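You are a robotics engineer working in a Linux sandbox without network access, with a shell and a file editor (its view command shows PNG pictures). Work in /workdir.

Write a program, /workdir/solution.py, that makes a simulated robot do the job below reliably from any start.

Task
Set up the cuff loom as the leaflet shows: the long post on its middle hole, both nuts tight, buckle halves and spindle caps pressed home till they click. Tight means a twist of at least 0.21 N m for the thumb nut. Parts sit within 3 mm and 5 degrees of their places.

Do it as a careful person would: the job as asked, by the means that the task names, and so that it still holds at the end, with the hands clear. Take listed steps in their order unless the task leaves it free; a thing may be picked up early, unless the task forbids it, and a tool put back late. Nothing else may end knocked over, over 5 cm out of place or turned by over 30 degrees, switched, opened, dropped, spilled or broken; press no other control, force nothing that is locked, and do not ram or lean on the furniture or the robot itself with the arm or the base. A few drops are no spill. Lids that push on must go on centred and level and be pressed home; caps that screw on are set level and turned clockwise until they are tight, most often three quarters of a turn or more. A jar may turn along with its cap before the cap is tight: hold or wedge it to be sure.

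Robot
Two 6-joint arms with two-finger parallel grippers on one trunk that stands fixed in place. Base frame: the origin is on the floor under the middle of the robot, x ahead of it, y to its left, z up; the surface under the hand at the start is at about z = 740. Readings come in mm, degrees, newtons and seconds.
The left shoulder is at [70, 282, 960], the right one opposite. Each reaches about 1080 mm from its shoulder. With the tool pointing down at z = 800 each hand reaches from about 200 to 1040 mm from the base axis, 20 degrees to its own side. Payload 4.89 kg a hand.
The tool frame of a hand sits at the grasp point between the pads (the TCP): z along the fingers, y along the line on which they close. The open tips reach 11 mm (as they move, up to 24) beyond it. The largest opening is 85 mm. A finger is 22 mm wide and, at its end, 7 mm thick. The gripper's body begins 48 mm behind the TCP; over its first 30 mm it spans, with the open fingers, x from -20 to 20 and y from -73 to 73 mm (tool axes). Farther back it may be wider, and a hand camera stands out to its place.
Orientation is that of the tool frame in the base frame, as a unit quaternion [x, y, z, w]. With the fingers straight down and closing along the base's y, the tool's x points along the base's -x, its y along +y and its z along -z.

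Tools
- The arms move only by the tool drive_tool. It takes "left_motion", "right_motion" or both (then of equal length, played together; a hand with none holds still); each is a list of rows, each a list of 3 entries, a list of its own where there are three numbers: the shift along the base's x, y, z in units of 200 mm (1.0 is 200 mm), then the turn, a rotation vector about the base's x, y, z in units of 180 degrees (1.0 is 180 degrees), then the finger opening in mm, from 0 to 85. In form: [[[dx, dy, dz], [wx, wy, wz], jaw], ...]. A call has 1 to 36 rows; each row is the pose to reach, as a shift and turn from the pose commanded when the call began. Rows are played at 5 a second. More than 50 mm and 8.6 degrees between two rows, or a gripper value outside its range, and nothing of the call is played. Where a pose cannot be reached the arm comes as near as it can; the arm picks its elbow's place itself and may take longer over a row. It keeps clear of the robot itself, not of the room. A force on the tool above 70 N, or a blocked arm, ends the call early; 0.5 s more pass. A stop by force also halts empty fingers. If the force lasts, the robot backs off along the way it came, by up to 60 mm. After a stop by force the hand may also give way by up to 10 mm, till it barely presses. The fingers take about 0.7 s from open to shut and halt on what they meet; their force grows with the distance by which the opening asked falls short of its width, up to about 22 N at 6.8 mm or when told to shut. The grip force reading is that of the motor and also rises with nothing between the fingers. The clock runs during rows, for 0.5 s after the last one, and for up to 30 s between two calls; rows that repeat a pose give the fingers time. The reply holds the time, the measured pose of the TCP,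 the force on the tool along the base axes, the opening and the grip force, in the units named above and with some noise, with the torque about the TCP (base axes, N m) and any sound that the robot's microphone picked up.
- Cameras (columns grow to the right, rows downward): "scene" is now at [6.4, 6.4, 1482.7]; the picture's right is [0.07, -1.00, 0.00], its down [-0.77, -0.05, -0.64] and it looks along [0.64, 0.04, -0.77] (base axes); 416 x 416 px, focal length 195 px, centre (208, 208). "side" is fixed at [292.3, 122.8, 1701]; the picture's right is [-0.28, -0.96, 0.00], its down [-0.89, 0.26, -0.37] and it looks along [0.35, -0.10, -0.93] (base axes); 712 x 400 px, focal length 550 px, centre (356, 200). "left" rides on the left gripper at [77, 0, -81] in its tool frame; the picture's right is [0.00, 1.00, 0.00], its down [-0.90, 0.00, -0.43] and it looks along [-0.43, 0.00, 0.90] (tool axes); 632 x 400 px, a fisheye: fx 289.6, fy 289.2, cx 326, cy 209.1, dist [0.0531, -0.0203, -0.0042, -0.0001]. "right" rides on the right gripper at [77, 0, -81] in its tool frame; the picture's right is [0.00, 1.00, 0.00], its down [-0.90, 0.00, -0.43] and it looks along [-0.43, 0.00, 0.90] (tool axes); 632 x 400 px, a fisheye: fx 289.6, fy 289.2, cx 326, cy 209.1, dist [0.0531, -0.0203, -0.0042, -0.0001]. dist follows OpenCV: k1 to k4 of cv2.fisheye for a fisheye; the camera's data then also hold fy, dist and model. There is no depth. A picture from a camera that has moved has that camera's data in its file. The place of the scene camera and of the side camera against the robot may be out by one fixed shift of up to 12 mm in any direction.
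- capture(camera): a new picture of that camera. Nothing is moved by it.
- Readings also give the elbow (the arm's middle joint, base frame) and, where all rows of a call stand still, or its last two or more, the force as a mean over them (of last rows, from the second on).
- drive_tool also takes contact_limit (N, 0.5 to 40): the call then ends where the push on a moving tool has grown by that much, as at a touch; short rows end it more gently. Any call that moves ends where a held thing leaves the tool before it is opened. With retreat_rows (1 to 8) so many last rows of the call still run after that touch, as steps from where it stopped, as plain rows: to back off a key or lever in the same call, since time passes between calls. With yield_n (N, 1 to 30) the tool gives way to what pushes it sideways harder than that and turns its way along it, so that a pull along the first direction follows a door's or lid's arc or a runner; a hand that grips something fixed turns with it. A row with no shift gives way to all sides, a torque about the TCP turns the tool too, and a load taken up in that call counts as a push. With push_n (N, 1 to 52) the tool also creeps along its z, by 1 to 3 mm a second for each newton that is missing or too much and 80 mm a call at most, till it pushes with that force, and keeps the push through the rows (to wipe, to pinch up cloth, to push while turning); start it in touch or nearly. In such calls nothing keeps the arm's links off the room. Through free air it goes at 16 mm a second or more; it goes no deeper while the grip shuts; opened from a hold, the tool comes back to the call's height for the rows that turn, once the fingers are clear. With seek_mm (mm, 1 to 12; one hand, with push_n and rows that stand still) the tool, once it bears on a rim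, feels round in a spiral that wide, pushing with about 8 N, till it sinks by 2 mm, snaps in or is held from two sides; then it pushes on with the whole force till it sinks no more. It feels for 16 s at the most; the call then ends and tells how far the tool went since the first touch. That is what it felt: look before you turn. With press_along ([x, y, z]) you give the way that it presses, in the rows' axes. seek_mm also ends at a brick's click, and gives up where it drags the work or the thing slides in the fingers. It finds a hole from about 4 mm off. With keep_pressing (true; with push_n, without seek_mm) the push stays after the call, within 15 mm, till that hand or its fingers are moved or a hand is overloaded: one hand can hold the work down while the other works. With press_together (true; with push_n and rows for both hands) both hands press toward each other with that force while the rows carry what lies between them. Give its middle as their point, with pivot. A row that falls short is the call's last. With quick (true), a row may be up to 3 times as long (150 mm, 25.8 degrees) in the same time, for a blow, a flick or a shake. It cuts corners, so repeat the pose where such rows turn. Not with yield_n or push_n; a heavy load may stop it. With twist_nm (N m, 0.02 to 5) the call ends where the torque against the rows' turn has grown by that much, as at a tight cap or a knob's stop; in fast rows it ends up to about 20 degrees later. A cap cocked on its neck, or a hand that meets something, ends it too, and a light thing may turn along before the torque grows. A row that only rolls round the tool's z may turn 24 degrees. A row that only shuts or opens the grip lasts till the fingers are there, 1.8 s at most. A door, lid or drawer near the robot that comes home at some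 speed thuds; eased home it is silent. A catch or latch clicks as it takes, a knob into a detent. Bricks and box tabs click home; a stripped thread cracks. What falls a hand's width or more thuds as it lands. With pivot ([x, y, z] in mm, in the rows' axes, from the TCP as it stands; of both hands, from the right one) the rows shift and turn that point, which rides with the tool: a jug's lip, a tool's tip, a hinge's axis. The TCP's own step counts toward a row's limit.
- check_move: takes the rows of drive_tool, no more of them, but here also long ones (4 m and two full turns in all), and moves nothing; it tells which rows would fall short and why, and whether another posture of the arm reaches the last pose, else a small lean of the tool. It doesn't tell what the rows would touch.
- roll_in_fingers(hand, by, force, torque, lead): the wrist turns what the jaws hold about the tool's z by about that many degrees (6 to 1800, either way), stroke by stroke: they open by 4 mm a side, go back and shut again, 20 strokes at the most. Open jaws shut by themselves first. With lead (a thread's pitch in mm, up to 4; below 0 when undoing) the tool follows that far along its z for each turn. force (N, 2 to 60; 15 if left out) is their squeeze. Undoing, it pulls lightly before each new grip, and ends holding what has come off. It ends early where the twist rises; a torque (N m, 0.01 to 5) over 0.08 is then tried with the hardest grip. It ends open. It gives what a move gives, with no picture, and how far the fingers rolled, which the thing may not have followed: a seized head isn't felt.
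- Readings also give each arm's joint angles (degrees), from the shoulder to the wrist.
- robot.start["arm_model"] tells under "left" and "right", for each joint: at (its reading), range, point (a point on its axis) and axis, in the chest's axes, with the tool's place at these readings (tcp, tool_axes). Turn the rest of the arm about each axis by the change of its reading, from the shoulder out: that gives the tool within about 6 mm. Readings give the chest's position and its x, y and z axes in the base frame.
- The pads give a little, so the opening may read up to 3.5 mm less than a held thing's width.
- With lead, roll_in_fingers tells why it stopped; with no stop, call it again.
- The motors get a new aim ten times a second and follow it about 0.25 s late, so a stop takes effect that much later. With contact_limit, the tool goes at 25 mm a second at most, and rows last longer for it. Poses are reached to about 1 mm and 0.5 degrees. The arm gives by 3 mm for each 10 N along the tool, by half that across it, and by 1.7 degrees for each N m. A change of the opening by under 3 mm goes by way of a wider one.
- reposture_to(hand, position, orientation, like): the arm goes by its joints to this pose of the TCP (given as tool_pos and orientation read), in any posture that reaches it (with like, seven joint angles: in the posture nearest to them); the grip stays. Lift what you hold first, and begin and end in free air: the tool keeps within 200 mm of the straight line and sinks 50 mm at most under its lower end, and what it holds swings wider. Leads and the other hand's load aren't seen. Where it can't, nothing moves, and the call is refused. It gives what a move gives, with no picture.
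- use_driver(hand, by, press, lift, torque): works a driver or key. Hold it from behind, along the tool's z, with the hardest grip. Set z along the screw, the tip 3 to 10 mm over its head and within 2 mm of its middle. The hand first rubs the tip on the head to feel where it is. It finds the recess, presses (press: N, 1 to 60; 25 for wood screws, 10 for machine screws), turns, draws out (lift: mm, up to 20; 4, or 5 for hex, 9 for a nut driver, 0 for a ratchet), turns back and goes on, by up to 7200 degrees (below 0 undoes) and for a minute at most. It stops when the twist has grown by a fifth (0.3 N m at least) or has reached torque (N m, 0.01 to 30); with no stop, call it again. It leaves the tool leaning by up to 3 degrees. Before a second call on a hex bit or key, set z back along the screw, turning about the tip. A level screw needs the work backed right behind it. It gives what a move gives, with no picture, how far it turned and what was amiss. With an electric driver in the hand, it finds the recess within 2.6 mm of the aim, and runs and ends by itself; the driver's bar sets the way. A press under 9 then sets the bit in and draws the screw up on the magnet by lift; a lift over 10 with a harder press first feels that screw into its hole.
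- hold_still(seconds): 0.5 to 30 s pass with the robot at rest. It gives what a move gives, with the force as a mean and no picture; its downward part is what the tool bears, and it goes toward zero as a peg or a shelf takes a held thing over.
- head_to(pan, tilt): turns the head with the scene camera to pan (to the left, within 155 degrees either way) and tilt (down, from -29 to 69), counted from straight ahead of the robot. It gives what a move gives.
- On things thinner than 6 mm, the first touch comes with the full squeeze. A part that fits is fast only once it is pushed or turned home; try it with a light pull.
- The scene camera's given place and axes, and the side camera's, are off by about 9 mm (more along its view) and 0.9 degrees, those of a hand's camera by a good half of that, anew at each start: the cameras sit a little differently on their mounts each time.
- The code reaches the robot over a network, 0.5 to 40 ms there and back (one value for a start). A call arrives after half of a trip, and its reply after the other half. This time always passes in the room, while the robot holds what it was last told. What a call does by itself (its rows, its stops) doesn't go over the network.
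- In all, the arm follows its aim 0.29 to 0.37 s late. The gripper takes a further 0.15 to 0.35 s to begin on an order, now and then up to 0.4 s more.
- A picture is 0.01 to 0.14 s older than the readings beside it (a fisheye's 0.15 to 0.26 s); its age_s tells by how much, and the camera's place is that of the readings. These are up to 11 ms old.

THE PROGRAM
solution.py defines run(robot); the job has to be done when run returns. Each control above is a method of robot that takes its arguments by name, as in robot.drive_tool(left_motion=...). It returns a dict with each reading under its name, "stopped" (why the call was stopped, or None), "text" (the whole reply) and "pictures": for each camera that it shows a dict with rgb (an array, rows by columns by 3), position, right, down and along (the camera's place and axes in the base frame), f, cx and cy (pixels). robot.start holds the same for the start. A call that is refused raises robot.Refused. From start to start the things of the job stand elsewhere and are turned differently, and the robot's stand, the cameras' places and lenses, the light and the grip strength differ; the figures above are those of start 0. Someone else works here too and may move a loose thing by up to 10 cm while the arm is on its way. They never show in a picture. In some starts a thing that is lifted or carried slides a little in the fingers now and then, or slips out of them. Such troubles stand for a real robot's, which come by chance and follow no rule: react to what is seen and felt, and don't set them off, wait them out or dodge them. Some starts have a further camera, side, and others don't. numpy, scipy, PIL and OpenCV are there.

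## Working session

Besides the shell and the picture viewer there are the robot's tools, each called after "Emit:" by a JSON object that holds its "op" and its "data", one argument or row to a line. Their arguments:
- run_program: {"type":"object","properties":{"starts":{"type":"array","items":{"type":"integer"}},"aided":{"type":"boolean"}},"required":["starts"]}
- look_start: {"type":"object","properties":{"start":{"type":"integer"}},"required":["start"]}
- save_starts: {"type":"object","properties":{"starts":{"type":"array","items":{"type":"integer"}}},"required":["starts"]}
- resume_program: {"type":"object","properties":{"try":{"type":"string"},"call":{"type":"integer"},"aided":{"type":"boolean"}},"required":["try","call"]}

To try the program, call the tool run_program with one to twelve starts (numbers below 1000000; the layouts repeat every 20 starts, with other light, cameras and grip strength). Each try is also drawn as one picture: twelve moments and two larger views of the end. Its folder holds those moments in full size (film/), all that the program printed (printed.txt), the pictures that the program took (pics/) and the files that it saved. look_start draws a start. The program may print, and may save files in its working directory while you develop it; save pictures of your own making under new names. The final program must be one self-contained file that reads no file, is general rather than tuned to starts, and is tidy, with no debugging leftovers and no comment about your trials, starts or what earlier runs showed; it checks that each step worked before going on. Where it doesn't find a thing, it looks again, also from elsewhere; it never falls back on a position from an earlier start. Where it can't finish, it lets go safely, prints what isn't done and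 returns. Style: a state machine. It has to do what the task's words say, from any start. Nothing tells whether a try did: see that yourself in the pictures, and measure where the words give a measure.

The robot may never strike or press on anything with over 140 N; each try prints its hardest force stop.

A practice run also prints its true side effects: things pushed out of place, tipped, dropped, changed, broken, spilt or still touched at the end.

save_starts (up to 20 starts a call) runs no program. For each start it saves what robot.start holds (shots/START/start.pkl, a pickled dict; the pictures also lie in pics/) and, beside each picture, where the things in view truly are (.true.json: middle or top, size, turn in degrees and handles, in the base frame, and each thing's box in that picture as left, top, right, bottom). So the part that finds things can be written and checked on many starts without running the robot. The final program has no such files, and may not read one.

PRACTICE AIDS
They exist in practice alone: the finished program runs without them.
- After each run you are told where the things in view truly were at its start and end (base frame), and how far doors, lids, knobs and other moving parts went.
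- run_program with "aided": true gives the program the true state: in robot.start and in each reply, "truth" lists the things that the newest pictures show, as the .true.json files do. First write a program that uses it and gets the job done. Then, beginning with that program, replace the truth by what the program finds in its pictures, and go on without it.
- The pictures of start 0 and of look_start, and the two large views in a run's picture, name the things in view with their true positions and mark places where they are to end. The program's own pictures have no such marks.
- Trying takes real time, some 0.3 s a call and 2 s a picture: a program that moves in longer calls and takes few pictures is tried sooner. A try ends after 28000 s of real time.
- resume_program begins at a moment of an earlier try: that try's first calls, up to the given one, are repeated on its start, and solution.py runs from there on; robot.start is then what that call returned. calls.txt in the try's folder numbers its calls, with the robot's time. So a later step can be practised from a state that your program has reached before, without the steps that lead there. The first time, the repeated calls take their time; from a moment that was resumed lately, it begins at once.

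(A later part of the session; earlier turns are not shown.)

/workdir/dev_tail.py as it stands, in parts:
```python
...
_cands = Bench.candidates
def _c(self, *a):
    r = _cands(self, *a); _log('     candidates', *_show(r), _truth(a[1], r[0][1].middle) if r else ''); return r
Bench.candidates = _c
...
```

Emit:
{"op": "run_program", "data": {
  "starts": [68,69,70,71,72,73,74,75,76,77],
  "aided": true
}}

```text
start 68: the program ran to its end; ended at 362 s after 109 calls; force stops 0; side effects: none; picture: runs/022_start68/film.png
truly, at the start (base frame, mm): cuff loom bed middle [554.0, -50.0, 761.0], turned -90.0 degrees; short post middle [621.0, -246.0, 770.0], turned 85.0 degrees; long post middle [669.0, 122.0, 770.0], turned -92.0 degrees; bobbin spindle middle [698.0, -24.0, 781.0], turned 90.0 degrees; orange bobbin middle [427.0, 194.0, 762.0], turned 113.0 degrees; bobbin spindle middle [698.0, -76.0, 781.0], turned 90.0 degrees; green bobbin middle [749.0, -266.0, 762.0], turned -164.0 degrees; red buckle tongue middle [523.0, -324.0, 746.0], turned -17.0 degrees; red buckle socket middle [525.0, 270.0, 746.0], turned -155.0 degrees; thumb nut middle [592.0, 260.0, 747.0], turned -3.0 degrees; thumb nut middle [423.0, -163.0, 747.0], turned 37.0 degrees; spindle cap middle [753.0, 71.0, 749.0], turned -55.0 degrees; spindle cap middle [311.0, -179.0, 749.0], turned 14.0 degrees; guide plate middle [628.0, -450.0, 745.0], turned -98.0 degrees; pin block middle [523.0, -460.0, 752.0], turned -78.0 degrees; ball post middle [643.0, -535.0, 756.0], turned -90.0 degrees
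truly, at the end (base frame, mm): cuff loom bed middle [554.0, -50.0, 761.0], turned -90.0 degrees; short post middle [523.0, 108.0, 788.0], turned -87.0 degrees; long post middle [523.0, -181.0, 788.0], turned -88.0 degrees; bobbin spindle middle [698.0, -24.0, 781.0], turned 90.0 degrees; orange bobbin middle [427.0, 194.0, 762.0], turned 113.0 degrees; bobbin spindle middle [698.0, -76.0, 781.0], turned 90.0 degrees; green bobbin middle [749.0, -266.0, 762.0], turned -164.0 degrees; red buckle tongue middle [523.0, -324.0, 746.0], turned -17.0 degrees; red buckle socket middle [525.0, 270.0, 746.0], turned -155.0 degrees; thumb nut middle [522.0, 135.0, 773.0], turned -125.0 degrees; thumb nut middle [454.0, -183.0, 747.0], turned 83.0 degrees; spindle cap middle [753.0, 71.0, 749.0], turned -55.0 degrees; spindle cap middle [311.0, -179.0, 749.0], turned 14.0 degrees; teal tier middle [443.0, 550.0, 761.0], turned -86.0 degrees; purple sample bracelet middle [421.0, 427.0, 749.0], turned 132.0 degrees; yellow sample bracelet middle [306.0, 553.0, 749.0], turned -128.0 degrees
t348 nut of the long post: the part slipped out of the fingers
Traceback (most recent call last):
  File "solution.py", line 2001, in run
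    _W[0].run()
    ~~~~~~~~~^^
  File "solution.py", line 1555, in run
    state = state()
  File "solution.py", line 1922, in g
    _log('STATE', name, self.job.name if self.job else '', 't%.0f' % _NOW['t']); r = f(self, *a)
                                                                                     ~^^^^^^^^^^
  File "solution.py", line 1658, in search
    for merit, thing in bench.candidates(views, kind, spot, hints, was_seen=bool(self.hints)):
                        ~~~~~~~~~~~~~~~~^^^^^^^^^^^^^^^^^^^^^^^^^^^^^^^^^^^^^^^^^^^^^^^^^^^^^
TypeError: _c() got an unexpected keyword argument 'was_seen'

real 604 s, sim 362 s, calls 109, pics 23

start 69: the program ran to its end; ended at 688 s after 203 calls; force stops 0; side effects: none; picture: runs/022_start69/film.png
truly, at the start (base frame, mm): cuff loom bed middle [654.0, 50.0, 761.0], turned -90.0 degrees; short post middle [721.0, -114.0, 770.0], turned 89.0 degrees; long post middle [760.0, 191.0, 770.0], turned -89.0 degrees; bobbin spindle middle [798.0, 76.0, 781.0], turned 90.0 degrees; orange bobbin middle [794.0, -122.0, 762.0], turned -84.0 degrees; bobbin spindle middle [798.0, 24.0, 781.0], turned 90.0 degrees; green bobbin middle [444.0, -162.0, 762.0], turned -47.0 degrees; red buckle tongue middle [621.0, -271.0, 746.0], turned -14.0 degrees; red buckle socket middle [696.0, 310.0, 746.0], turned -175.0 degrees; thumb nut middle [738.0, 367.0, 747.0], turned -119.0 degrees; thumb nut middle [540.0, -66.0, 747.0], turned -73.0 degrees; spindle cap middle [819.0, 183.0, 749.0], turned -178.0 degrees; spindle cap middle [546.0, -295.0, 749.0], turned -152.0 degrees; pin block middle [623.0, -360.0, 752.0], turned -78.0 degrees; guide plate middle [728.0, -350.0, 745.0], turned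 -98.0 degrees; ball post middle [743.0, -435.0, 756.0], turned -90.0 degrees
truly, at the end (base frame, mm): cuff loom bed middle [654.0, 50.0, 761.0], turned -90.0 degrees; short post middle [622.0, 208.0, 788.0], turned -90.0 degrees; long post middle [623.0, -82.0, 788.0], turned 84.0 degrees; bobbin spindle middle [798.0, 76.0, 781.0], turned 90.0 degrees; orange bobbin middle [794.0, -122.0, 762.0], turned -84.0 degrees; bobbin spindle middle [798.0, 24.0, 781.0], turned 90.0 degrees; green bobbin middle [444.0, -162.0, 762.0], turned -47.0 degrees; red buckle tongue middle [621.0, -271.0, 746.0], turned -14.0 degrees; red buckle socket middle [696.0, 310.0, 746.0], turned -175.0 degrees; thumb nut middle [623.0, -115.0, 773.0], turned 116.0 degrees; thumb nut middle [622.0, 235.0, 773.0], turned -177.0 degrees; spindle cap middle [819.0, 183.0, 749.0], turned -178.0 degrees; spindle cap middle [546.0, -295.0, 749.0], turned -152.0 degrees; pink tier middle [398.0, 530.0, 761.0], turned -103.0 degrees; purple sample bracelet middle [522.0, 527.0, 749.0], turned 132.0 degrees; yellow sample bracelet middle [406.0, 653.0, 749.0], turned -128.0 degrees
t664 nut of the long post: the nut doesn't get tight
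Traceback (most recent call last):
  File "solution.py", line 2001, in run
    _W[0].run()
    ~~~~~~~~~^^
  File "solution.py", line 1555, in run
    state = state()
  File "solution.py", line 1922, in g
    _log('STATE', name, self.job.name if self.job else '', 't%.0f' % _NOW['t']); r = f(self, *a)
                                                                                     ~^^^^^^^^^^
  File "solution.py", line 1658, in search
    for merit, thing in bench.candidates(views, kind, spot, hints, was_seen=bool(self.hints)):
                        ~~~~~~~~~~~~~~~~^^^^^^^^^^^^^^^^^^^^^^^^^^^^^^^^^^^^^^^^^^^^^^^^^^^^^
TypeError: _c() got an unexpected keyword argument 'was_seen'

real 978 s, sim 688 s, calls 203, pics 27

start 70: the program ran to its end; ended at 369 s after 109 calls; force stops 0; side effects: none; picture: runs/022_start70/film.png
truly, at the start (base frame, mm): cuff loom bed middle [469.0, 95.0, 761.0], turned -85.0 degrees; short post middle [617.0, -119.0, 770.0], turned 79.0 degrees; long post middle [670.0, 308.0, 770.0], turned -86.0 degrees; bobbin spindle middle [698.0, 126.0, 781.0], turned 90.0 degrees; orange bobbin middle [672.0, -20.0, 762.0], turned -76.0 degrees; bobbin spindle middle [698.0, 74.0, 781.0], turned 90.0 degrees; green bobbin middle [748.0, -106.0, 762.0], turned -16.0 degrees; red buckle tongue middle [569.0, -201.0, 746.0], turned 8.0 degrees; red buckle socket middle [408.0, 370.0, 746.0], turned -173.0 degrees; thumb nut middle [679.0, 479.0, 747.0], turned 178.0 degrees; thumb nut middle [635.0, -228.0, 747.0], turned 25.0 degrees; spindle cap middle [501.0, 441.0, 749.0], turned -33.0 degrees; spindle cap middle [680.0, -136.0, 749.0], turned 89.0 degrees; white sample bracelet middle [544.0, 573.0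, 749.0], turned -58.0 degrees; purple sample bracelet middle [422.0, 577.0, 749.0], turned 132.0 degrees; pin block middle [523.0, -310.0, 752.0], turned -78.0 degrees
truly, at the end (base frame, mm): cuff loom bed middle [468.0, 95.0, 761.0], turned -85.0 degrees; short post middle [423.0, 250.0, 788.0], turned -84.0 degrees; long post middle [450.0, -39.0, 788.0], turned -83.0 degrees; bobbin spindle middle [698.0, 126.0, 781.0], turned 90.0 degrees; orange bobbin middle [672.0, -20.0, 762.0], turned -76.0 degrees; bobbin spindle middle [698.0, 74.0, 781.0], turned 90.0 degrees; green bobbin middle [748.0, -106.0, 762.0], turned -16.0 degrees; red buckle tongue middle [569.0, -201.0, 746.0], turned 8.0 degrees; red buckle socket middle [408.0, 370.0, 746.0], turned -173.0 degrees; thumb nut middle [420.0, 277.0, 773.0], turned 68.0 degrees; thumb nut middle [448.0, -178.0, 747.0], turned 43.0 degrees; spindle cap middle [501.0, 441.0, 749.0], turned -33.0 degrees; spindle cap middle [680.0, -136.0, 749.0], turned 89.0 degrees; purple sample bracelet middle [422.0, 577.0, 749.0], turned 132.0 degrees; pin block middle [523.0, -310.0, 752.0], turned -78.0 degrees; white sample bracelet middle [544.0, 573.0, 749.0], turned -58.0 degrees
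t355 nut of the long post: the part slipped out of the fingers
Traceback (most recent call last):
  File "solution.py", line 2001, in run
    _W[0].run()
    ~~~~~~~~~^^
  File "solution.py", line 1555, in run
    state = state()
  File "solution.py", line 1922, in g
    _log('STATE', name, self.job.name if self.job else '', 't%.0f' % _NOW['t']); r = f(self, *a)
                                                                                     ~^^^^^^^^^^
  File "solution.py", line 1658, in search
    for merit, thing in bench.candidates(views, kind, spot, hints, was_seen=bool(self.hints)):
                        ~~~~~~~~~~~~~~~~^^^^^^^^^^^^^^^^^^^^^^^^^^^^^^^^^^^^^^^^^^^^^^^^^^^^^
TypeError: _c() got an unexpected keyword argument 'was_seen'

real 598 s, sim 369 s, calls 109, pics 23

start 71: the program ran to its end; ended at 811 s after 259 calls; force stops 0; side effects: none; picture: runs/022_start71/film.png
truly, at the start (base frame, mm): cuff loom bed middle [654.0, -100.0, 761.0], turned -90.0 degrees; short post middle [754.0, -302.0, 770.0], turned 70.0 degrees; long post middle [725.0, 58.0, 770.0], turned -87.0 degrees; bobbin spindle middle [798.0, -74.0, 781.0], turned 90.0 degrees; orange bobbin middle [749.0, 208.0, 762.0], turned 7.0 degrees; bobbin spindle middle [798.0, -126.0, 781.0], turned 90.0 degrees; green bobbin middle [866.0, -355.0, 762.0], turned 13.0 degrees; red buckle tongue middle [679.0, -424.0, 746.0], turned -6.0 degrees; red buckle socket middle [656.0, 160.0, 746.0], turned -173.0 degrees; thumb nut middle [811.0, 123.0, 747.0], turned 1.0 degrees; thumb nut middle [396.0, -198.0, 747.0], turned 85.0 degrees; spindle cap middle [821.0, 186.0, 749.0], turned 56.0 degrees; spindle cap middle [536.0, -339.0, 749.0], turned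 -122.0 degrees; pin block middle [623.0, -510.0, 752.0], turned -78.0 degrees; guide plate middle [728.0, -500.0, 745.0], turned -98.0 degrees; ball post middle [743.0, -585.0, 756.0], turned -90.0 degrees
truly, at the end (base frame, mm): cuff loom bed middle [654.0, -101.0, 761.0], turned -90.0 degrees; short post middle [623.0, 57.0, 788.0], turned -88.0 degrees; long post middle [623.0, -233.0, 788.0], turned 84.0 degrees; bobbin spindle middle [698.0, -146.0, 782.0], turned 91.0 degrees; orange bobbin middle [697.0, -56.0, 784.0], turned 7.0 degrees; bobbin spindle middle [697.0, -56.0, 782.0], turned 90.0 degrees; green bobbin middle [697.0, -146.0, 784.0], turned 14.0 degrees; red buckle tongue middle [623.0, 16.0, 812.0], turned -7.0 degrees; red buckle socket middle [623.0, -169.0, 813.0], turned 76.0 degrees; thumb nut middle [623.0, -266.0, 773.0], turned -114.0 degrees; thumb nut middle [622.0, 84.0, 773.0], turned 151.0 degrees; spindle cap middle [698.0, -146.0, 818.0], turned 56.0 degrees; spindle cap middle [697.0, -56.0, 818.0], turned -122.0 degrees; yellow sample bracelet middle [406.0, 503.0, 749.0], turned -128.0 degrees; teal tier middle [543.0, 500.0, 761.0], turned -86.0 degrees; pink tier middle [398.0, 380.0, 761.0], turned -103.0 degrees
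real 1143 s, sim 811 s, calls 259, pics 46

start 72: the program ran to its end; ended at 568 s after 171 calls; force stops 0; side effects: none; picture: runs/022_start72/film.png
truly, at the start (base frame, mm): cuff loom bed middle [579.0, 61.0, 761.0], turned -85.0 degrees; short post middle [721.0, -130.0, 770.0], turned 81.0 degrees; long post middle [735.0, 174.0, 770.0], turned -81.0 degrees; bobbin spindle middle [798.0, 76.0, 781.0], turned 90.0 degrees; orange bobbin middle [817.0, 218.0, 762.0], turned 115.0 degrees; bobbin spindle middle [798.0, 24.0, 781.0], turned 90.0 degrees; green bobbin middle [704.0, -227.0, 762.0], turned -176.0 degrees; red buckle tongue middle [625.0, -263.0, 746.0], turned -20.0 degrees; red buckle socket middle [571.0, 371.0, 746.0], turned -166.0 degrees; thumb nut middle [740.0, 300.0, 747.0], turned -165.0 degrees; thumb nut middle [553.0, -228.0, 747.0], turned -129.0 degrees; spindle cap middle [651.0, 316.0, 749.0], turned -160.0 degrees; spindle cap middle [811.0, -86.0, 749.0], turned -170.0 degrees; pin block middle [623.0, -360.0, 752.0], turned -78.0 degrees; guide plate middle [728.0, -350.0, 745.0], turned -98.0 degrees; ball post middle [743.0, -435.0, 756.0], turned -90.0 degrees
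truly, at the end (base frame, mm): cuff loom bed middle [578.0, 61.0, 761.0], turned -85.0 degrees; short post middle [534.0, 216.0, 788.0], turned -83.0 degrees; long post middle [558.0, -72.0, 788.0], turned 91.0 degrees; bobbin spindle middle [798.0, 76.0, 781.0], turned 90.0 degrees; orange bobbin middle [817.0, 218.0, 762.0], turned 115.0 degrees; bobbin spindle middle [798.0, 24.0, 781.0], turned 90.0 degrees; green bobbin middle [704.0, -227.0, 762.0], turned -176.0 degrees; red buckle tongue middle [537.0, 175.0, 812.0], turned -175.0 degrees; red buckle socket middle [613.0, 383.0, 746.0], turned -166.0 degrees; thumb nut middle [531.0, 243.0, 773.0], turned 94.0 degrees; thumb nut middle [561.0, -106.0, 773.0], turned -63.0 degrees; spindle cap middle [651.0, 316.0, 749.0], turned -160.0 degrees; spindle cap middle [811.0, -86.0, 749.0], turned -170.0 degrees; white sample bracelet middle [644.0, 523.0, 749.0], turned -58.0 degrees; purple sample bracelet middle [522.0, 527.0, 749.0], turned 132.0 degrees; frame pin middle [615.0, -642.0, 801.0], turned 90.0 degrees
t554 buckle socket: the part slipped out of the fingers
Traceback (most recent call last):
  File "solution.py", line 2001, in run
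    _W[0].run()
    ~~~~~~~~~^^
  File "solution.py", line 1555, in run
    state = state()
  File "solution.py", line 1922, in g
    _log('STATE', name, self.job.name if self.job else '', 't%.0f' % _NOW['t']); r = f(self, *a)
                                                                                     ~^^^^^^^^^^
  File "solution.py", line 1658, in search
    for merit, thing in bench.candidates(views, kind, spot, hints, was_seen=bool(self.hints)):
                        ~~~~~~~~~~~~~~~~^^^^^^^^^^^^^^^^^^^^^^^^^^^^^^^^^^^^^^^^^^^^^^^^^^^^^
TypeError: _c() got an unexpected keyword argument 'was_seen'

real 821 s, sim 568 s, calls 171, pics 29

start 73: the program ran to its end; ended at 816 s after 262 calls; force stops 0; side effects: none; picture: runs/022_start73/film.png
truly, at the start (base frame, mm): cuff loom bed middle [554.0, -50.0, 761.0], turned -90.0 degrees; short post middle [619.0, -207.0, 770.0], turned 93.0 degrees; long post middle [644.0, 176.0, 770.0], turned -89.0 degrees; bobbin spindle middle [698.0, -24.0, 781.0], turned 90.0 degrees; orange bobbin middle [717.0, 55.0, 762.0], turned -34.0 degrees; bobbin spindle middle [698.0, -76.0, 781.0], turned 90.0 degrees; green bobbin middle [722.0, -138.0, 762.0], turned -36.0 degrees; red buckle tongue middle [497.0, -333.0, 746.0], turned -5.0 degrees; red buckle socket middle [480.0, 231.0, 746.0], turned -168.0 degrees; thumb nut middle [337.0, -6.0, 747.0], turned -122.0 degrees; thumb nut middle [739.0, -300.0, 747.0], turned -152.0 degrees; spindle cap middle [777.0, 157.0, 749.0], turned 74.0 degrees; spindle cap middle [670.0, -217.0, 749.0], turned 0.0 degrees; guide plate middle [628.0, -450.0, 745.0], turned -98.0 degrees; ball post middle [643.0, -535.0, 756.0], turned -90.0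 degrees; knot frame leaflet middle [817.0, -610.0, 873.0], turned -90.0 degrees
truly, at the end (base frame, mm): cuff loom bed middle [553.0, -49.0, 761.0], turned -90.0 degrees; short post middle [522.0, 108.0, 788.0], turned -88.0 degrees; long post middle [522.0, -181.0, 788.0], turned 82.0 degrees; bobbin spindle middle [597.0, -94.0, 782.0], turned 90.0 degrees; orange bobbin middle [596.0, -4.0, 784.0], turned -34.0 degrees; bobbin spindle middle [597.0, -4.0, 782.0], turned 90.0 degrees; green bobbin middle [597.0, -93.0, 784.0], turned -36.0 degrees; red buckle tongue middle [522.0, 67.0, 812.0], turned -7.0 degrees; red buckle socket middle [522.0, -117.0, 812.0], turned -169.0 degrees; thumb nut middle [522.0, 136.0, 773.0], turned 138.0 degrees; thumb nut middle [522.0, -214.0, 773.0], turned -91.0 degrees; spindle cap middle [597.0, -94.0, 818.0], turned 95.0 degrees; spindle cap middle [597.0, -4.0, 818.0], turned -1.0 degrees; teal tier middle [443.0, 550.0, 761.0], turned -86.0 degrees; purple sample bracelet middle [421.0, 427.0, 749.0], turned 132.0 degrees; pin block middle [523.0, -460.0, 752.0], turned -78.0 degrees
real 1170 s, sim 816 s, calls 262, pics 46

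start 74: the program ran to its end; ended at 621 s after 179 calls; force stops 0; side effects: none; picture: runs/022_start74/film.png
truly, at the start (base frame, mm): cuff loom bed middle [553.0, 100.0, 761.0], turned -88.0 degrees; short post middle [678.0, -71.0, 770.0], turned 81.0 degrees; long post middle [684.0, 312.0, 770.0], turned -101.0 degrees; bobbin spindle middle [748.0, 126.0, 781.0], turned 90.0 degrees; orange bobbin middle [767.0, 440.0, 762.0], turned 168.0 degrees; bobbin spindle middle [748.0, 74.0, 781.0], turned 90.0 degrees; green bobbin middle [801.0, -106.0, 762.0], turned 176.0 degrees; red buckle tongue middle [495.0, -207.0, 746.0], turned 3.0 degrees; red buckle socket middle [512.0, 415.0, 746.0], turned 156.0 degrees; thumb nut middle [766.0, 308.0, 747.0], turned -40.0 degrees; thumb nut middle [665.0, -234.0, 747.0], turned 165.0 degrees; spindle cap middle [672.0, 160.0, 749.0], turned 145.0 degrees; spindle cap middle [691.0, -173.0, 749.0], turned 127.0 degrees; pin block middle [573.0, -310.0, 752.0], turned -78.0 degrees; guide plate middle [678.0, -300.0, 745.0], turned -98.0 degrees; ball post middle [693.0, -385.0, 756.0], turned -90.0 degrees
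truly, at the end (base frame, mm): cuff loom bed middle [552.0, 100.0, 761.0], turned -88.0 degrees; short post middle [516.0, 258.0, 788.0], turned -87.0 degrees; long post middle [525.0, -32.0, 788.0], turned 83.0 degrees; bobbin spindle middle [645.0, 98.0, 747.0], turned 16.0 degrees; orange bobbin middle [767.0, 440.0, 762.0], turned 168.0 degrees; bobbin spindle middle [744.0, 72.0, 781.0], turned 89.0 degrees; green bobbin middle [801.0, -106.0, 762.0], turned 176.0 degrees; red buckle tongue middle [517.0, 217.0, 812.0], turned -1.0 degrees; red buckle socket middle [523.0, 32.0, 813.0], turned 103.0 degrees; thumb nut middle [516.0, 285.0, 773.0], turned -149.0 degrees; thumb nut middle [525.0, -65.0, 773.0], turned -84.0 degrees; spindle cap middle [672.0, 160.0, 749.0], turned 145.0 degrees; spindle cap middle [691.0, -173.0, 749.0], turned 127.0 degrees; cuff loom leaflet middle [955.0, 99.0, 873.0], turned -90.0 degrees; frame pin middle [565.0, -592.0, 801.0], turned 90.0 degrees; frame pin middle [600.0, -611.0, 801.0], turned 90.0 degrees
t607 spindle of the orange bobbin: the part slipped out of the fingers
Traceback (most recent call last):
  File "solution.py", line 2001, in run
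    _W[0].run()
    ~~~~~~~~~^^
  File "solution.py", line 1555, in run
    state = state()
  File "solution.py", line 1922, in g
    _log('STATE', name, self.job.name if self.job else '', 't%.0f' % _NOW['t']); r = f(self, *a)
                                                                                     ~^^^^^^^^^^
  File "solution.py", line 1658, in search
    for merit, thing in bench.candidates(views, kind, spot, hints, was_seen=bool(self.hints)):
                        ~~~~~~~~~~~~~~~~^^^^^^^^^^^^^^^^^^^^^^^^^^^^^^^^^^^^^^^^^^^^^^^^^^^^^
TypeError: _c() got an unexpected keyword argument 'was_seen'

real 913 s, sim 621 s, calls 179, pics 32

start 75: the program ran to its end; ended at 213 s after 71 calls; force stops 0; side effects: none; picture: runs/022_start75/film.png
truly, at the start (base frame, mm): cuff loom bed middle [482.0, 50.0, 761.0], turned -92.0 degrees; short post middle [617.0, -50.0, 770.0], turned 89.0 degrees; long post middle [680.0, 199.0, 770.0], turned -110.0 degrees; bobbin spindle middle [698.0, 76.0, 781.0], turned 90.0 degrees; orange bobbin middle [654.0, 316.0, 762.0], turned -8.0 degrees; bobbin spindle middle [698.0, 24.0, 781.0], turned 90.0 degrees; green bobbin middle [731.0, -152.0, 762.0], turned 123.0 degrees; red buckle tongue middle [545.0, -236.0, 746.0], turned -35.0 degrees; red buckle socket middle [561.0, 336.0, 746.0], turned 170.0 degrees; thumb nut middle [403.0, 417.0, 747.0], turned 28.0 degrees; thumb nut middle [416.0, -246.0, 747.0], turned -126.0 degrees; spindle cap middle [442.0, 308.0, 749.0], turned 55.0 degrees; spindle cap middle [684.0, -87.0, 749.0], turned -144.0 degrees; pin block middle [523.0, -360.0, 752.0], turned -78.0 degrees; guide plate middle [628.0, -350.0, 745.0], turned -98.0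 degrees; ball post middle [643.0, -435.0, 756.0], turned -90.0 degrees
truly, at the end (base frame, mm): cuff loom bed middle [482.0, 50.0, 761.0], turned -92.0 degrees; short post middle [457.0, 209.0, 788.0], turned 87.0 degrees; long post middle [446.0, -81.0, 788.0], turned -90.0 degrees; bobbin spindle middle [698.0, 76.0, 781.0], turned 90.0 degrees; orange bobbin middle [654.0, 316.0, 762.0], turned -8.0 degrees; bobbin spindle middle [698.0, 24.0, 781.0], turned 90.0 degrees; green bobbin middle [731.0, -152.0, 762.0], turned 123.0 degrees; red buckle tongue middle [545.0, -236.0, 746.0], turned -35.0 degrees; red buckle socket middle [561.0, 336.0, 746.0], turned 170.0 degrees; thumb nut middle [402.0, 417.0, 747.0], turned 23.0 degrees; thumb nut middle [416.0, -246.0, 747.0], turned -126.0 degrees; spindle cap middle [442.0, 308.0, 749.0], turned 55.0 degrees; spindle cap middle [684.0, -87.0, 749.0], turned -144.0 degrees; purple sample bracelet middle [422.0, 527.0, 749.0], turned 132.0 degrees; pink tier middle [298.0, 530.0, 761.0], turned -103.0 degrees; frame pin middle [515.0, -642.0, 801.0], turned 90.0 degrees
t198 nut of the short post: the part slipped out of the fingers
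Traceback (most recent call last):
  File "solution.py", line 2001, in run
    _W[0].run()
    ~~~~~~~~~^^
  File "solution.py", line 1555, in run
    state = state()
  File "solution.py", line 1922, in g
    _log('STATE', name, self.job.name if self.job else '', 't%.0f' % _NOW['t']); r = f(self, *a)
                                                                                     ~^^^^^^^^^^
  File "solution.py", line 1658, in search
    for merit, thing in bench.candidates(views, kind, spot, hints, was_seen=bool(self.hints)):
                        ~~~~~~~~~~~~~~~~^^^^^^^^^^^^^^^^^^^^^^^^^^^^^^^^^^^^^^^^^^^^^^^^^^^^^
TypeError: _c() got an unexpected keyword argument 'was_seen'

real 452 s, sim 212 s, calls 71, pics 20

start 76: the program ran to its end; ended at 213 s after 70 calls; force stops 0; side effects: none; picture: runs/022_start76/film.png
truly, at the start (base frame, mm): cuff loom bed middle [578.0, 90.0, 761.0], turned -74.0 degrees; short post middle [754.0, -48.0, 770.0], turned 92.0 degrees; long post middle [720.0, 285.0, 770.0], turned -95.0 degrees; bobbin spindle middle [798.0, 126.0, 781.0], turned 90.0 degrees; orange bobbin middle [801.0, 319.0, 762.0], turned 74.0 degrees; bobbin spindle middle [798.0, 74.0, 781.0], turned 90.0 degrees; green bobbin middle [838.0, -193.0, 762.0], turned 123.0 degrees; red buckle tongue middle [527.0, -184.0, 746.0], turned -26.0 degrees; red buckle socket middle [637.0, 386.0, 746.0], turned -172.0 degrees; thumb nut middle [836.0, 407.0, 747.0], turned 70.0 degrees; thumb nut middle [749.0, -204.0, 747.0], turned 16.0 degrees; spindle cap middle [745.0, 389.0, 749.0], turned -121.0 degrees; spindle cap middle [775.0, 212.0, 749.0], turned -13.0 degrees; white sample bracelet middle [644.0, 573.0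, 749.0], turned -58.0 degrees; pin block middle [623.0, -310.0, 752.0], turned -78.0 degrees; purple sample bracelet middle [522.0, 577.0, 749.0], turned 132.0 degrees
truly, at the end (base frame, mm): cuff loom bed middle [578.0, 90.0, 761.0], turned -74.0 degrees; short post middle [504.0, 232.0, 788.0], turned 111.0 degrees; long post middle [586.0, -45.0, 788.0], turned -72.0 degrees; bobbin spindle middle [798.0, 126.0, 781.0], turned 90.0 degrees; orange bobbin middle [801.0, 319.0, 762.0], turned 74.0 degrees; bobbin spindle middle [798.0, 74.0, 781.0], turned 90.0 degrees; green bobbin middle [838.0, -193.0, 762.0], turned 123.0 degrees; red buckle tongue middle [527.0, -184.0, 746.0], turned -26.0 degrees; red buckle socket middle [637.0, 386.0, 746.0], turned -172.0 degrees; thumb nut middle [507.0, 243.0, 773.0], turned 10.0 degrees; thumb nut middle [749.0, -204.0, 747.0], turned 16.0 degrees; spindle cap middle [745.0, 389.0, 749.0], turned -121.0 degrees; spindle cap middle [775.0, 212.0, 749.0], turned -13.0 degrees; frame pin middle [615.0, -592.0, 801.0], turned 90.0 degrees; frame pin middle [650.0, -611.0, 801.0], turned 90.0 degrees; pin block middle [623.0, -310.0, 752.0], turned -78.0 degrees
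t200 nut of the short post: the part slipped out of the fingers
Traceback (most recent call last):
  File "solution.py", line 2001, in run
    _W[0].run()
    ~~~~~~~~~^^
  File "solution.py", line 1555, in run
    state = state()
  File "solution.py", line 1922, in g
    _log('STATE', name, self.job.name if self.job else '', 't%.0f' % _NOW['t']); r = f(self, *a)
                                                                                     ~^^^^^^^^^^
  File "solution.py", line 1658, in search
    for merit, thing in bench.candidates(views, kind, spot, hints, was_seen=bool(self.hints)):
                        ~~~~~~~~~~~~~~~~^^^^^^^^^^^^^^^^^^^^^^^^^^^^^^^^^^^^^^^^^^^^^^^^^^^^^
TypeError: _c() got an unexpected keyword argument 'was_seen'

real 430 s, sim 213 s, calls 70, pics 20

start 77: the program ran to its end; ended at 845 s after 266 calls; force stops 0; side effects: none; picture: runs/022_start77/film.png
truly, at the start (base frame, mm): cuff loom bed middle [532.0, -13.0, 761.0], turned 179.0 degrees; short post middle [612.0, -190.0, 770.0], turned 117.0 degrees; long post middle [735.0, 222.0, 770.0], turned -82.0 degrees; bobbin spindle middle [798.0, 26.0, 781.0], turned 90.0 degrees; orange bobbin middle [808.0, 242.0, 762.0], turned -85.0 degrees; bobbin spindle middle [798.0, -26.0, 781.0], turned 90.0 degrees; green bobbin middle [721.0, -240.0, 762.0], turned -50.0 degrees; red buckle tongue middle [500.0, -286.0, 746.0], turned -45.0 degrees; red buckle socket middle [574.0, 305.0, 746.0], turned -155.0 degrees; thumb nut middle [543.0, 378.0, 747.0], turned 170.0 degrees; thumb nut middle [750.0, -137.0, 747.0], turned -155.0 degrees; spindle cap middle [647.0, 124.0, 749.0], turned 103.0 degrees; spindle cap middle [801.0, -321.0, 749.0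], turned 8.0 degrees; pin block middle [623.0, -410.0, 752.0], turned -78.0 degrees; guide plate middle [728.0, -400.0, 745.0], turned -98.0 degrees; ball post middle [743.0, -485.0, 756.0], turned -90.0 degrees
truly, at the end (base frame, mm): cuff loom bed middle [530.0, -13.0, 761.0], turned 179.0 degrees; short post middle [688.0, 16.0, 788.0], turned 179.0 degrees; long post middle [399.0, 20.0, 788.0], turned -6.0 degrees; bobbin spindle middle [485.0, -56.0, 782.0], turned 89.0 degrees; orange bobbin middle [574.0, -58.0, 784.0], turned -85.0 degrees; bobbin spindle middle [575.0, -57.0, 782.0], turned 89.0 degrees; green bobbin middle [485.0, -57.0, 784.0], turned -11.0 degrees; red buckle tongue middle [647.0, 16.0, 812.0], turned 90.0 degrees; red buckle socket middle [464.0, 19.0, 813.0], turned 13.0 degrees; thumb nut middle [716.0, 16.0, 773.0], turned 145.0 degrees; thumb nut middle [366.0, 21.0, 773.0], turned 177.0 degrees; spindle cap middle [575.0, -57.0, 818.0], turned 102.0 degrees; spindle cap middle [485.0, -56.0, 818.0], turned 8.0 degrees; pink tier middle [398.0, 480.0, 761.0], turned -103.0 degrees; yellow sample bracelet middle [406.0, 603.0, 749.0], turned -128.0 degrees; purple sample bracelet middle [522.0, 477.0, 749.0], turned 132.0 degrees
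real 1182 s, sim 845 s, calls 266, pics 46
```

```bash
cd /workdir && sed -i 's/^def _c(self, \*a):/def _c(self, *a, **k):/; s/r = _cands(self, \*a);/r = _cands(self, *a, **k);/' dev_tail.py && for s in 68 70 75 76 72 74; do echo "== $s"; grep -n -B12 -A1 'PRINT.*slipped' runs/022_start$s/log.txt | grep -v ' land ' | cut -c1-260; done
```

```text
== 68
265-     settle locate thumb nut merit 0.90 [ 422.96 -163.65  740.  ] yaw 0.8 tilt 0.0 moved [-0.01 -0.26  0.  ] truth-est [ 0.04  0.65 -0.5 ] tilt 0
266-     settle locate thumb nut merit 0.89 [ 422.97 -163.65  740.  ] yaw 0.6 tilt 0.0 moved [-0.57  0.04  0.  ] truth-est [ 0.03  0.65 -0.5 ] tilt 0
267-STATE pick nut of the long post t336
268-     taking cost 1.4 right [ 422.96 -163.65  770.77] yaw 180.0 tilt 180.0 w 29.5 45.5 pen 0.0
269-   #97 r t338 [ 422.5 -163.1  865.7] yaw 179.8 tilt 0.3 F [-0.1  0.  -1.1] Tz 0.0 w 45.4 j6 17.9 
271-   #98 r t344 [ 422.3 -163.7  772.3] yaw 179.8 tilt 0.3 F [0.  0.4 0. ] Tz -0.01 w 45.4 j6 17.8 {'contact_limit': 4.0}
273-   #99 r t346 [ 422.2 -163.5  771.1] yaw 179.8 tilt 0.3 F [ 0.4 -0.3 -0.6] Tz 0.01 w 29.4 j6 17.8 
275-   #100 r t348 [ 422.  -163.6  872.7] yaw 179.8 tilt 0.3 F [-0.7 -0.5  0.2] Tz 0.0 w 0.1 j6 17.8  | stopped in row 7 (right hand): the held thing left the tool; the commanded pose is now the measured one
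277:PRINT nut of the long post: the part slipped out of the fingers
278-STATE recover nut of the long post t348
== 70
266-     taking cost 1.9 right [ 635.44 -228.35  770.77] yaw 120.0 tilt 180.0 w 29.5 45.5 pen 0.0
267-   #96 r t341 [ 634.9 -228.9  866.5] yaw 119.9 tilt 0.3 F [ 0.8 -0.2  0. ] Tz 0.03 w 45.1 j6 65.8 
269-   #97 r t347 [ 635.4 -228.6  771. ] yaw 119.9 tilt 0.3 F [-0.1  0.   0.1] Tz 0.0 w 45.1 j6 65.8 {'contact_limit': 4.0}
271-   #98 r t349 [ 635.5 -228.6  770.2] yaw 119.9 tilt 0.3 F [ 0.7 -0.2 -0.3] Tz -0.01 w 29.4 j6 65.8 
273-   #99 r t351 [ 635.6 -228.6  870.6] yaw 119.9 tilt 0.3 F [-0.6 -1.2 -1.2] Tz 0.0 w 29.4 j6 65.9 
275-STATE carry nut of the long post t351
276-   #100 r t355 [ 448.4 -136.3  871. ] yaw -167.4 tilt 0.2 F [-0.4 -0.8 -0.1] Tz 0.01 w 0.1 j6 7.3  | heard: thud | stopped in row 19 (right hand): the held thing left the tool; the commanded pose is now the measured one
278:PRINT nut of the long post: the part slipped out of the fingers
279-STATE recover nut of the long post t355
== 75
173-     settle locate thumb nut merit 0.91 [402.9  417.18 740.  ] yaw -0.1 tilt 0.0 moved [1.68 0.21 0.  ] truth-est [ 0.1  -0.18 -0.5 ] tilt 0
174-     settle locate thumb nut merit 0.91 [402.91 417.15 740.  ] yaw 1.9 tilt 0.0 moved [-0.39 -0.15  0.  ] truth-est [ 0.09 -0.15 -0.5 ] tilt 0
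175-STATE pick nut of the short post t187
176-     taking cost 1.3 left [402.91 417.15 770.77] yaw 180.0 tilt 180.0 w 29.5 45.5 pen 0.0
177-   #59 l t189 [404.2 417.4 866.6] yaw -179.8 tilt 0.1 F [ 0.3  0.2 -0.5] Tz 0.01 w 45.3 j6 -22.2 
179-   #60 l t194 [403.3 416.3 772.1] yaw -179.8 tilt 0.1 F [ 0.4 -0.3 -0.1] Tz 0.02 w 45.3 j6 -22.1 {'contact_limit': 4.0}
181-   #61 l t196 [403.2 416.3 772.4] yaw 180.0 tilt 0.1 F [-0.3  0.2  0.7] Tz 0.01 w 27.8 j6 -22.3 
183-   #62 l t198 [403.  417.2 862.1] yaw 180.0 tilt 0.1 F [-0.3  0.6  0.6] Tz 0.0 w 0.1 j6 -22.4  | stopped in row 7 (left hand): the held thing left the tool; the commanded pose is now the measured one
185:PRINT nut of the short post: the part slipped out of the fingers
186-STATE recover nut of the short post t198
== 76
171-     taking cost 2.3 left [836.06 407.34 770.77] yaw -160.0 tilt 180.0 w 29.5 45.5 pen 0.0
172-   #57 l t183 [835.9 408.3 865.5] yaw -159.7 tilt 0.2 F [ 0.3  0.  -0.1] Tz 0.03 w 45.5 j6 11.1 
174-   #58 l t189 [836.8 407.4 769.7] yaw -159.7 tilt 0.2 F [0.3 0.  1.1] Tz 0.01 w 45.5 j6 11.2 {'contact_limit': 4.0}
176-   #59 l t191 [836.8 407.3 769.9] yaw -160.1 tilt 0.2 F [-0.1  0.6  0.4] Tz 0.01 w 29.7 j6 10.9 
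178-   #60 l t193 [835.1 405.6 869.3] yaw -160.1 tilt 0.2 F [ 0.3 -0.1  0.3] Tz 0.0 w 29.7 j6 11.0 
180-STATE carry nut of the short post t193
181-   #61 l t200 [507.9 215.4 869.8] yaw 106.7 tilt 0.1 F [-0.2  0.7 -0.1] Tz 0.0 w 0.3 j6 -64.5  | stopped in row 29 (left hand): the held thing left the tool; the commanded pose is now the measured one
183:PRINT nut of the short post: the part slipped out of the fingers
184-STATE recover nut of the short post t200
== 72
429-     settle locate buckle socket merit 0.94 [549.27 365.29 740.  ] yaw -166.4 tilt 0.0 moved [0.38 0.33 0.  ] truth-est [-0.29  0.38 -0.3 ] tilt 90
430-     settle locate buckle socket merit 0.94 [549.27 365.3  740.  ] yaw -166.4 tilt 0.0 moved [-0.03 -0.28  0.  ] truth-est [-0.29  0.38 -0.3 ] tilt 90
431-STATE pick buckle socket t542
432-     taking cost 4.0 left [579.41 372.58 765.37] yaw -166.4 tilt 180.0 w 34 50.0 pen 3.0
433-   #159 l t544 [577.  373.6 865.8] yaw -166.2 tilt 0.3 F [ 0.5 -0.4 -0.2] Tz 0.01 w 50.1 j6 3.9 
435-   #160 l t550 [578.7 372.6 765.2] yaw -166.2 tilt 0.3 F [-0.4  0.1 -0.1] Tz 0.01 w 50.1 j6 4.1 {'contact_limit': 4.0}
437-   #161 l t552 [578.7 372.6 765.2] yaw -166.2 tilt 0.1 F [ 0.5 -0.1  0.2] Tz 0.01 w 34.3 j6 4.1 
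439-   #162 l t554 [577.7 373.6 865.1] yaw -166.2 tilt 0.1 F [ 0.4 -0.8  0.8] Tz -0.01 w 0.0 j6 4.0 
441:PRINT buckle socket: the part slipped out of the fingers
442-STATE recover buckle socket t554
== 74
459-     settle locate spindle merit 0.83 [747.97 125.96 744.  ] yaw 88.8 tilt 0.0 moved [-0.23 -0.11  0.  ] truth-est [ 0.03  0.04 -0.5 ] tilt 0
460-     settle locate spindle merit 0.84 [747.92 126.04 744.06] yaw 89.9 tilt 0.1 moved [-0.25 -0.09  0.06] truth-est [ 0.05  0.02 -0.56] tilt 0
461-STATE pick spindle of the orange bobbin t597
462-     taking cost 1.2 left [747.97 125.96 821.46] yaw 180.0 tilt 180.0 w 8 24.0 pen 0.0
463-   #167 l t598 [747.  126.7 902.5] yaw -179.8 tilt 0.3 F [-0.8 -0.4  0.1] Tz 0.02 w 24.4 j6 12.9 
465-   #168 l t603 [746.7 125.7 821.2] yaw -179.8 tilt 0.3 F [0.6 1.3 1.1] Tz -0.01 w 24.4 j6 13.0 {'contact_limit': 4.0}
467-   #169 l t604 [746.7 125.6 821.2] yaw -179.8 tilt 0.4 F [-0.7 -0.3 -1.3] Tz 0.0 w 8.1 j6 13.2 
469-   #170 l t607 [746.5 127.4 915.6] yaw -179.8 tilt 0.4 F [-0.6  0.7 -0.7] Tz -0.04 w 0.0 j6 13.1  | stopped in row 6 (left hand): the held thing left the tool; the commanded pose is now the measured one
471:PRINT spindle of the orange bobbin: the part slipped out of the fingers
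472-STATE recover spindle of the orange bobbin t607
```

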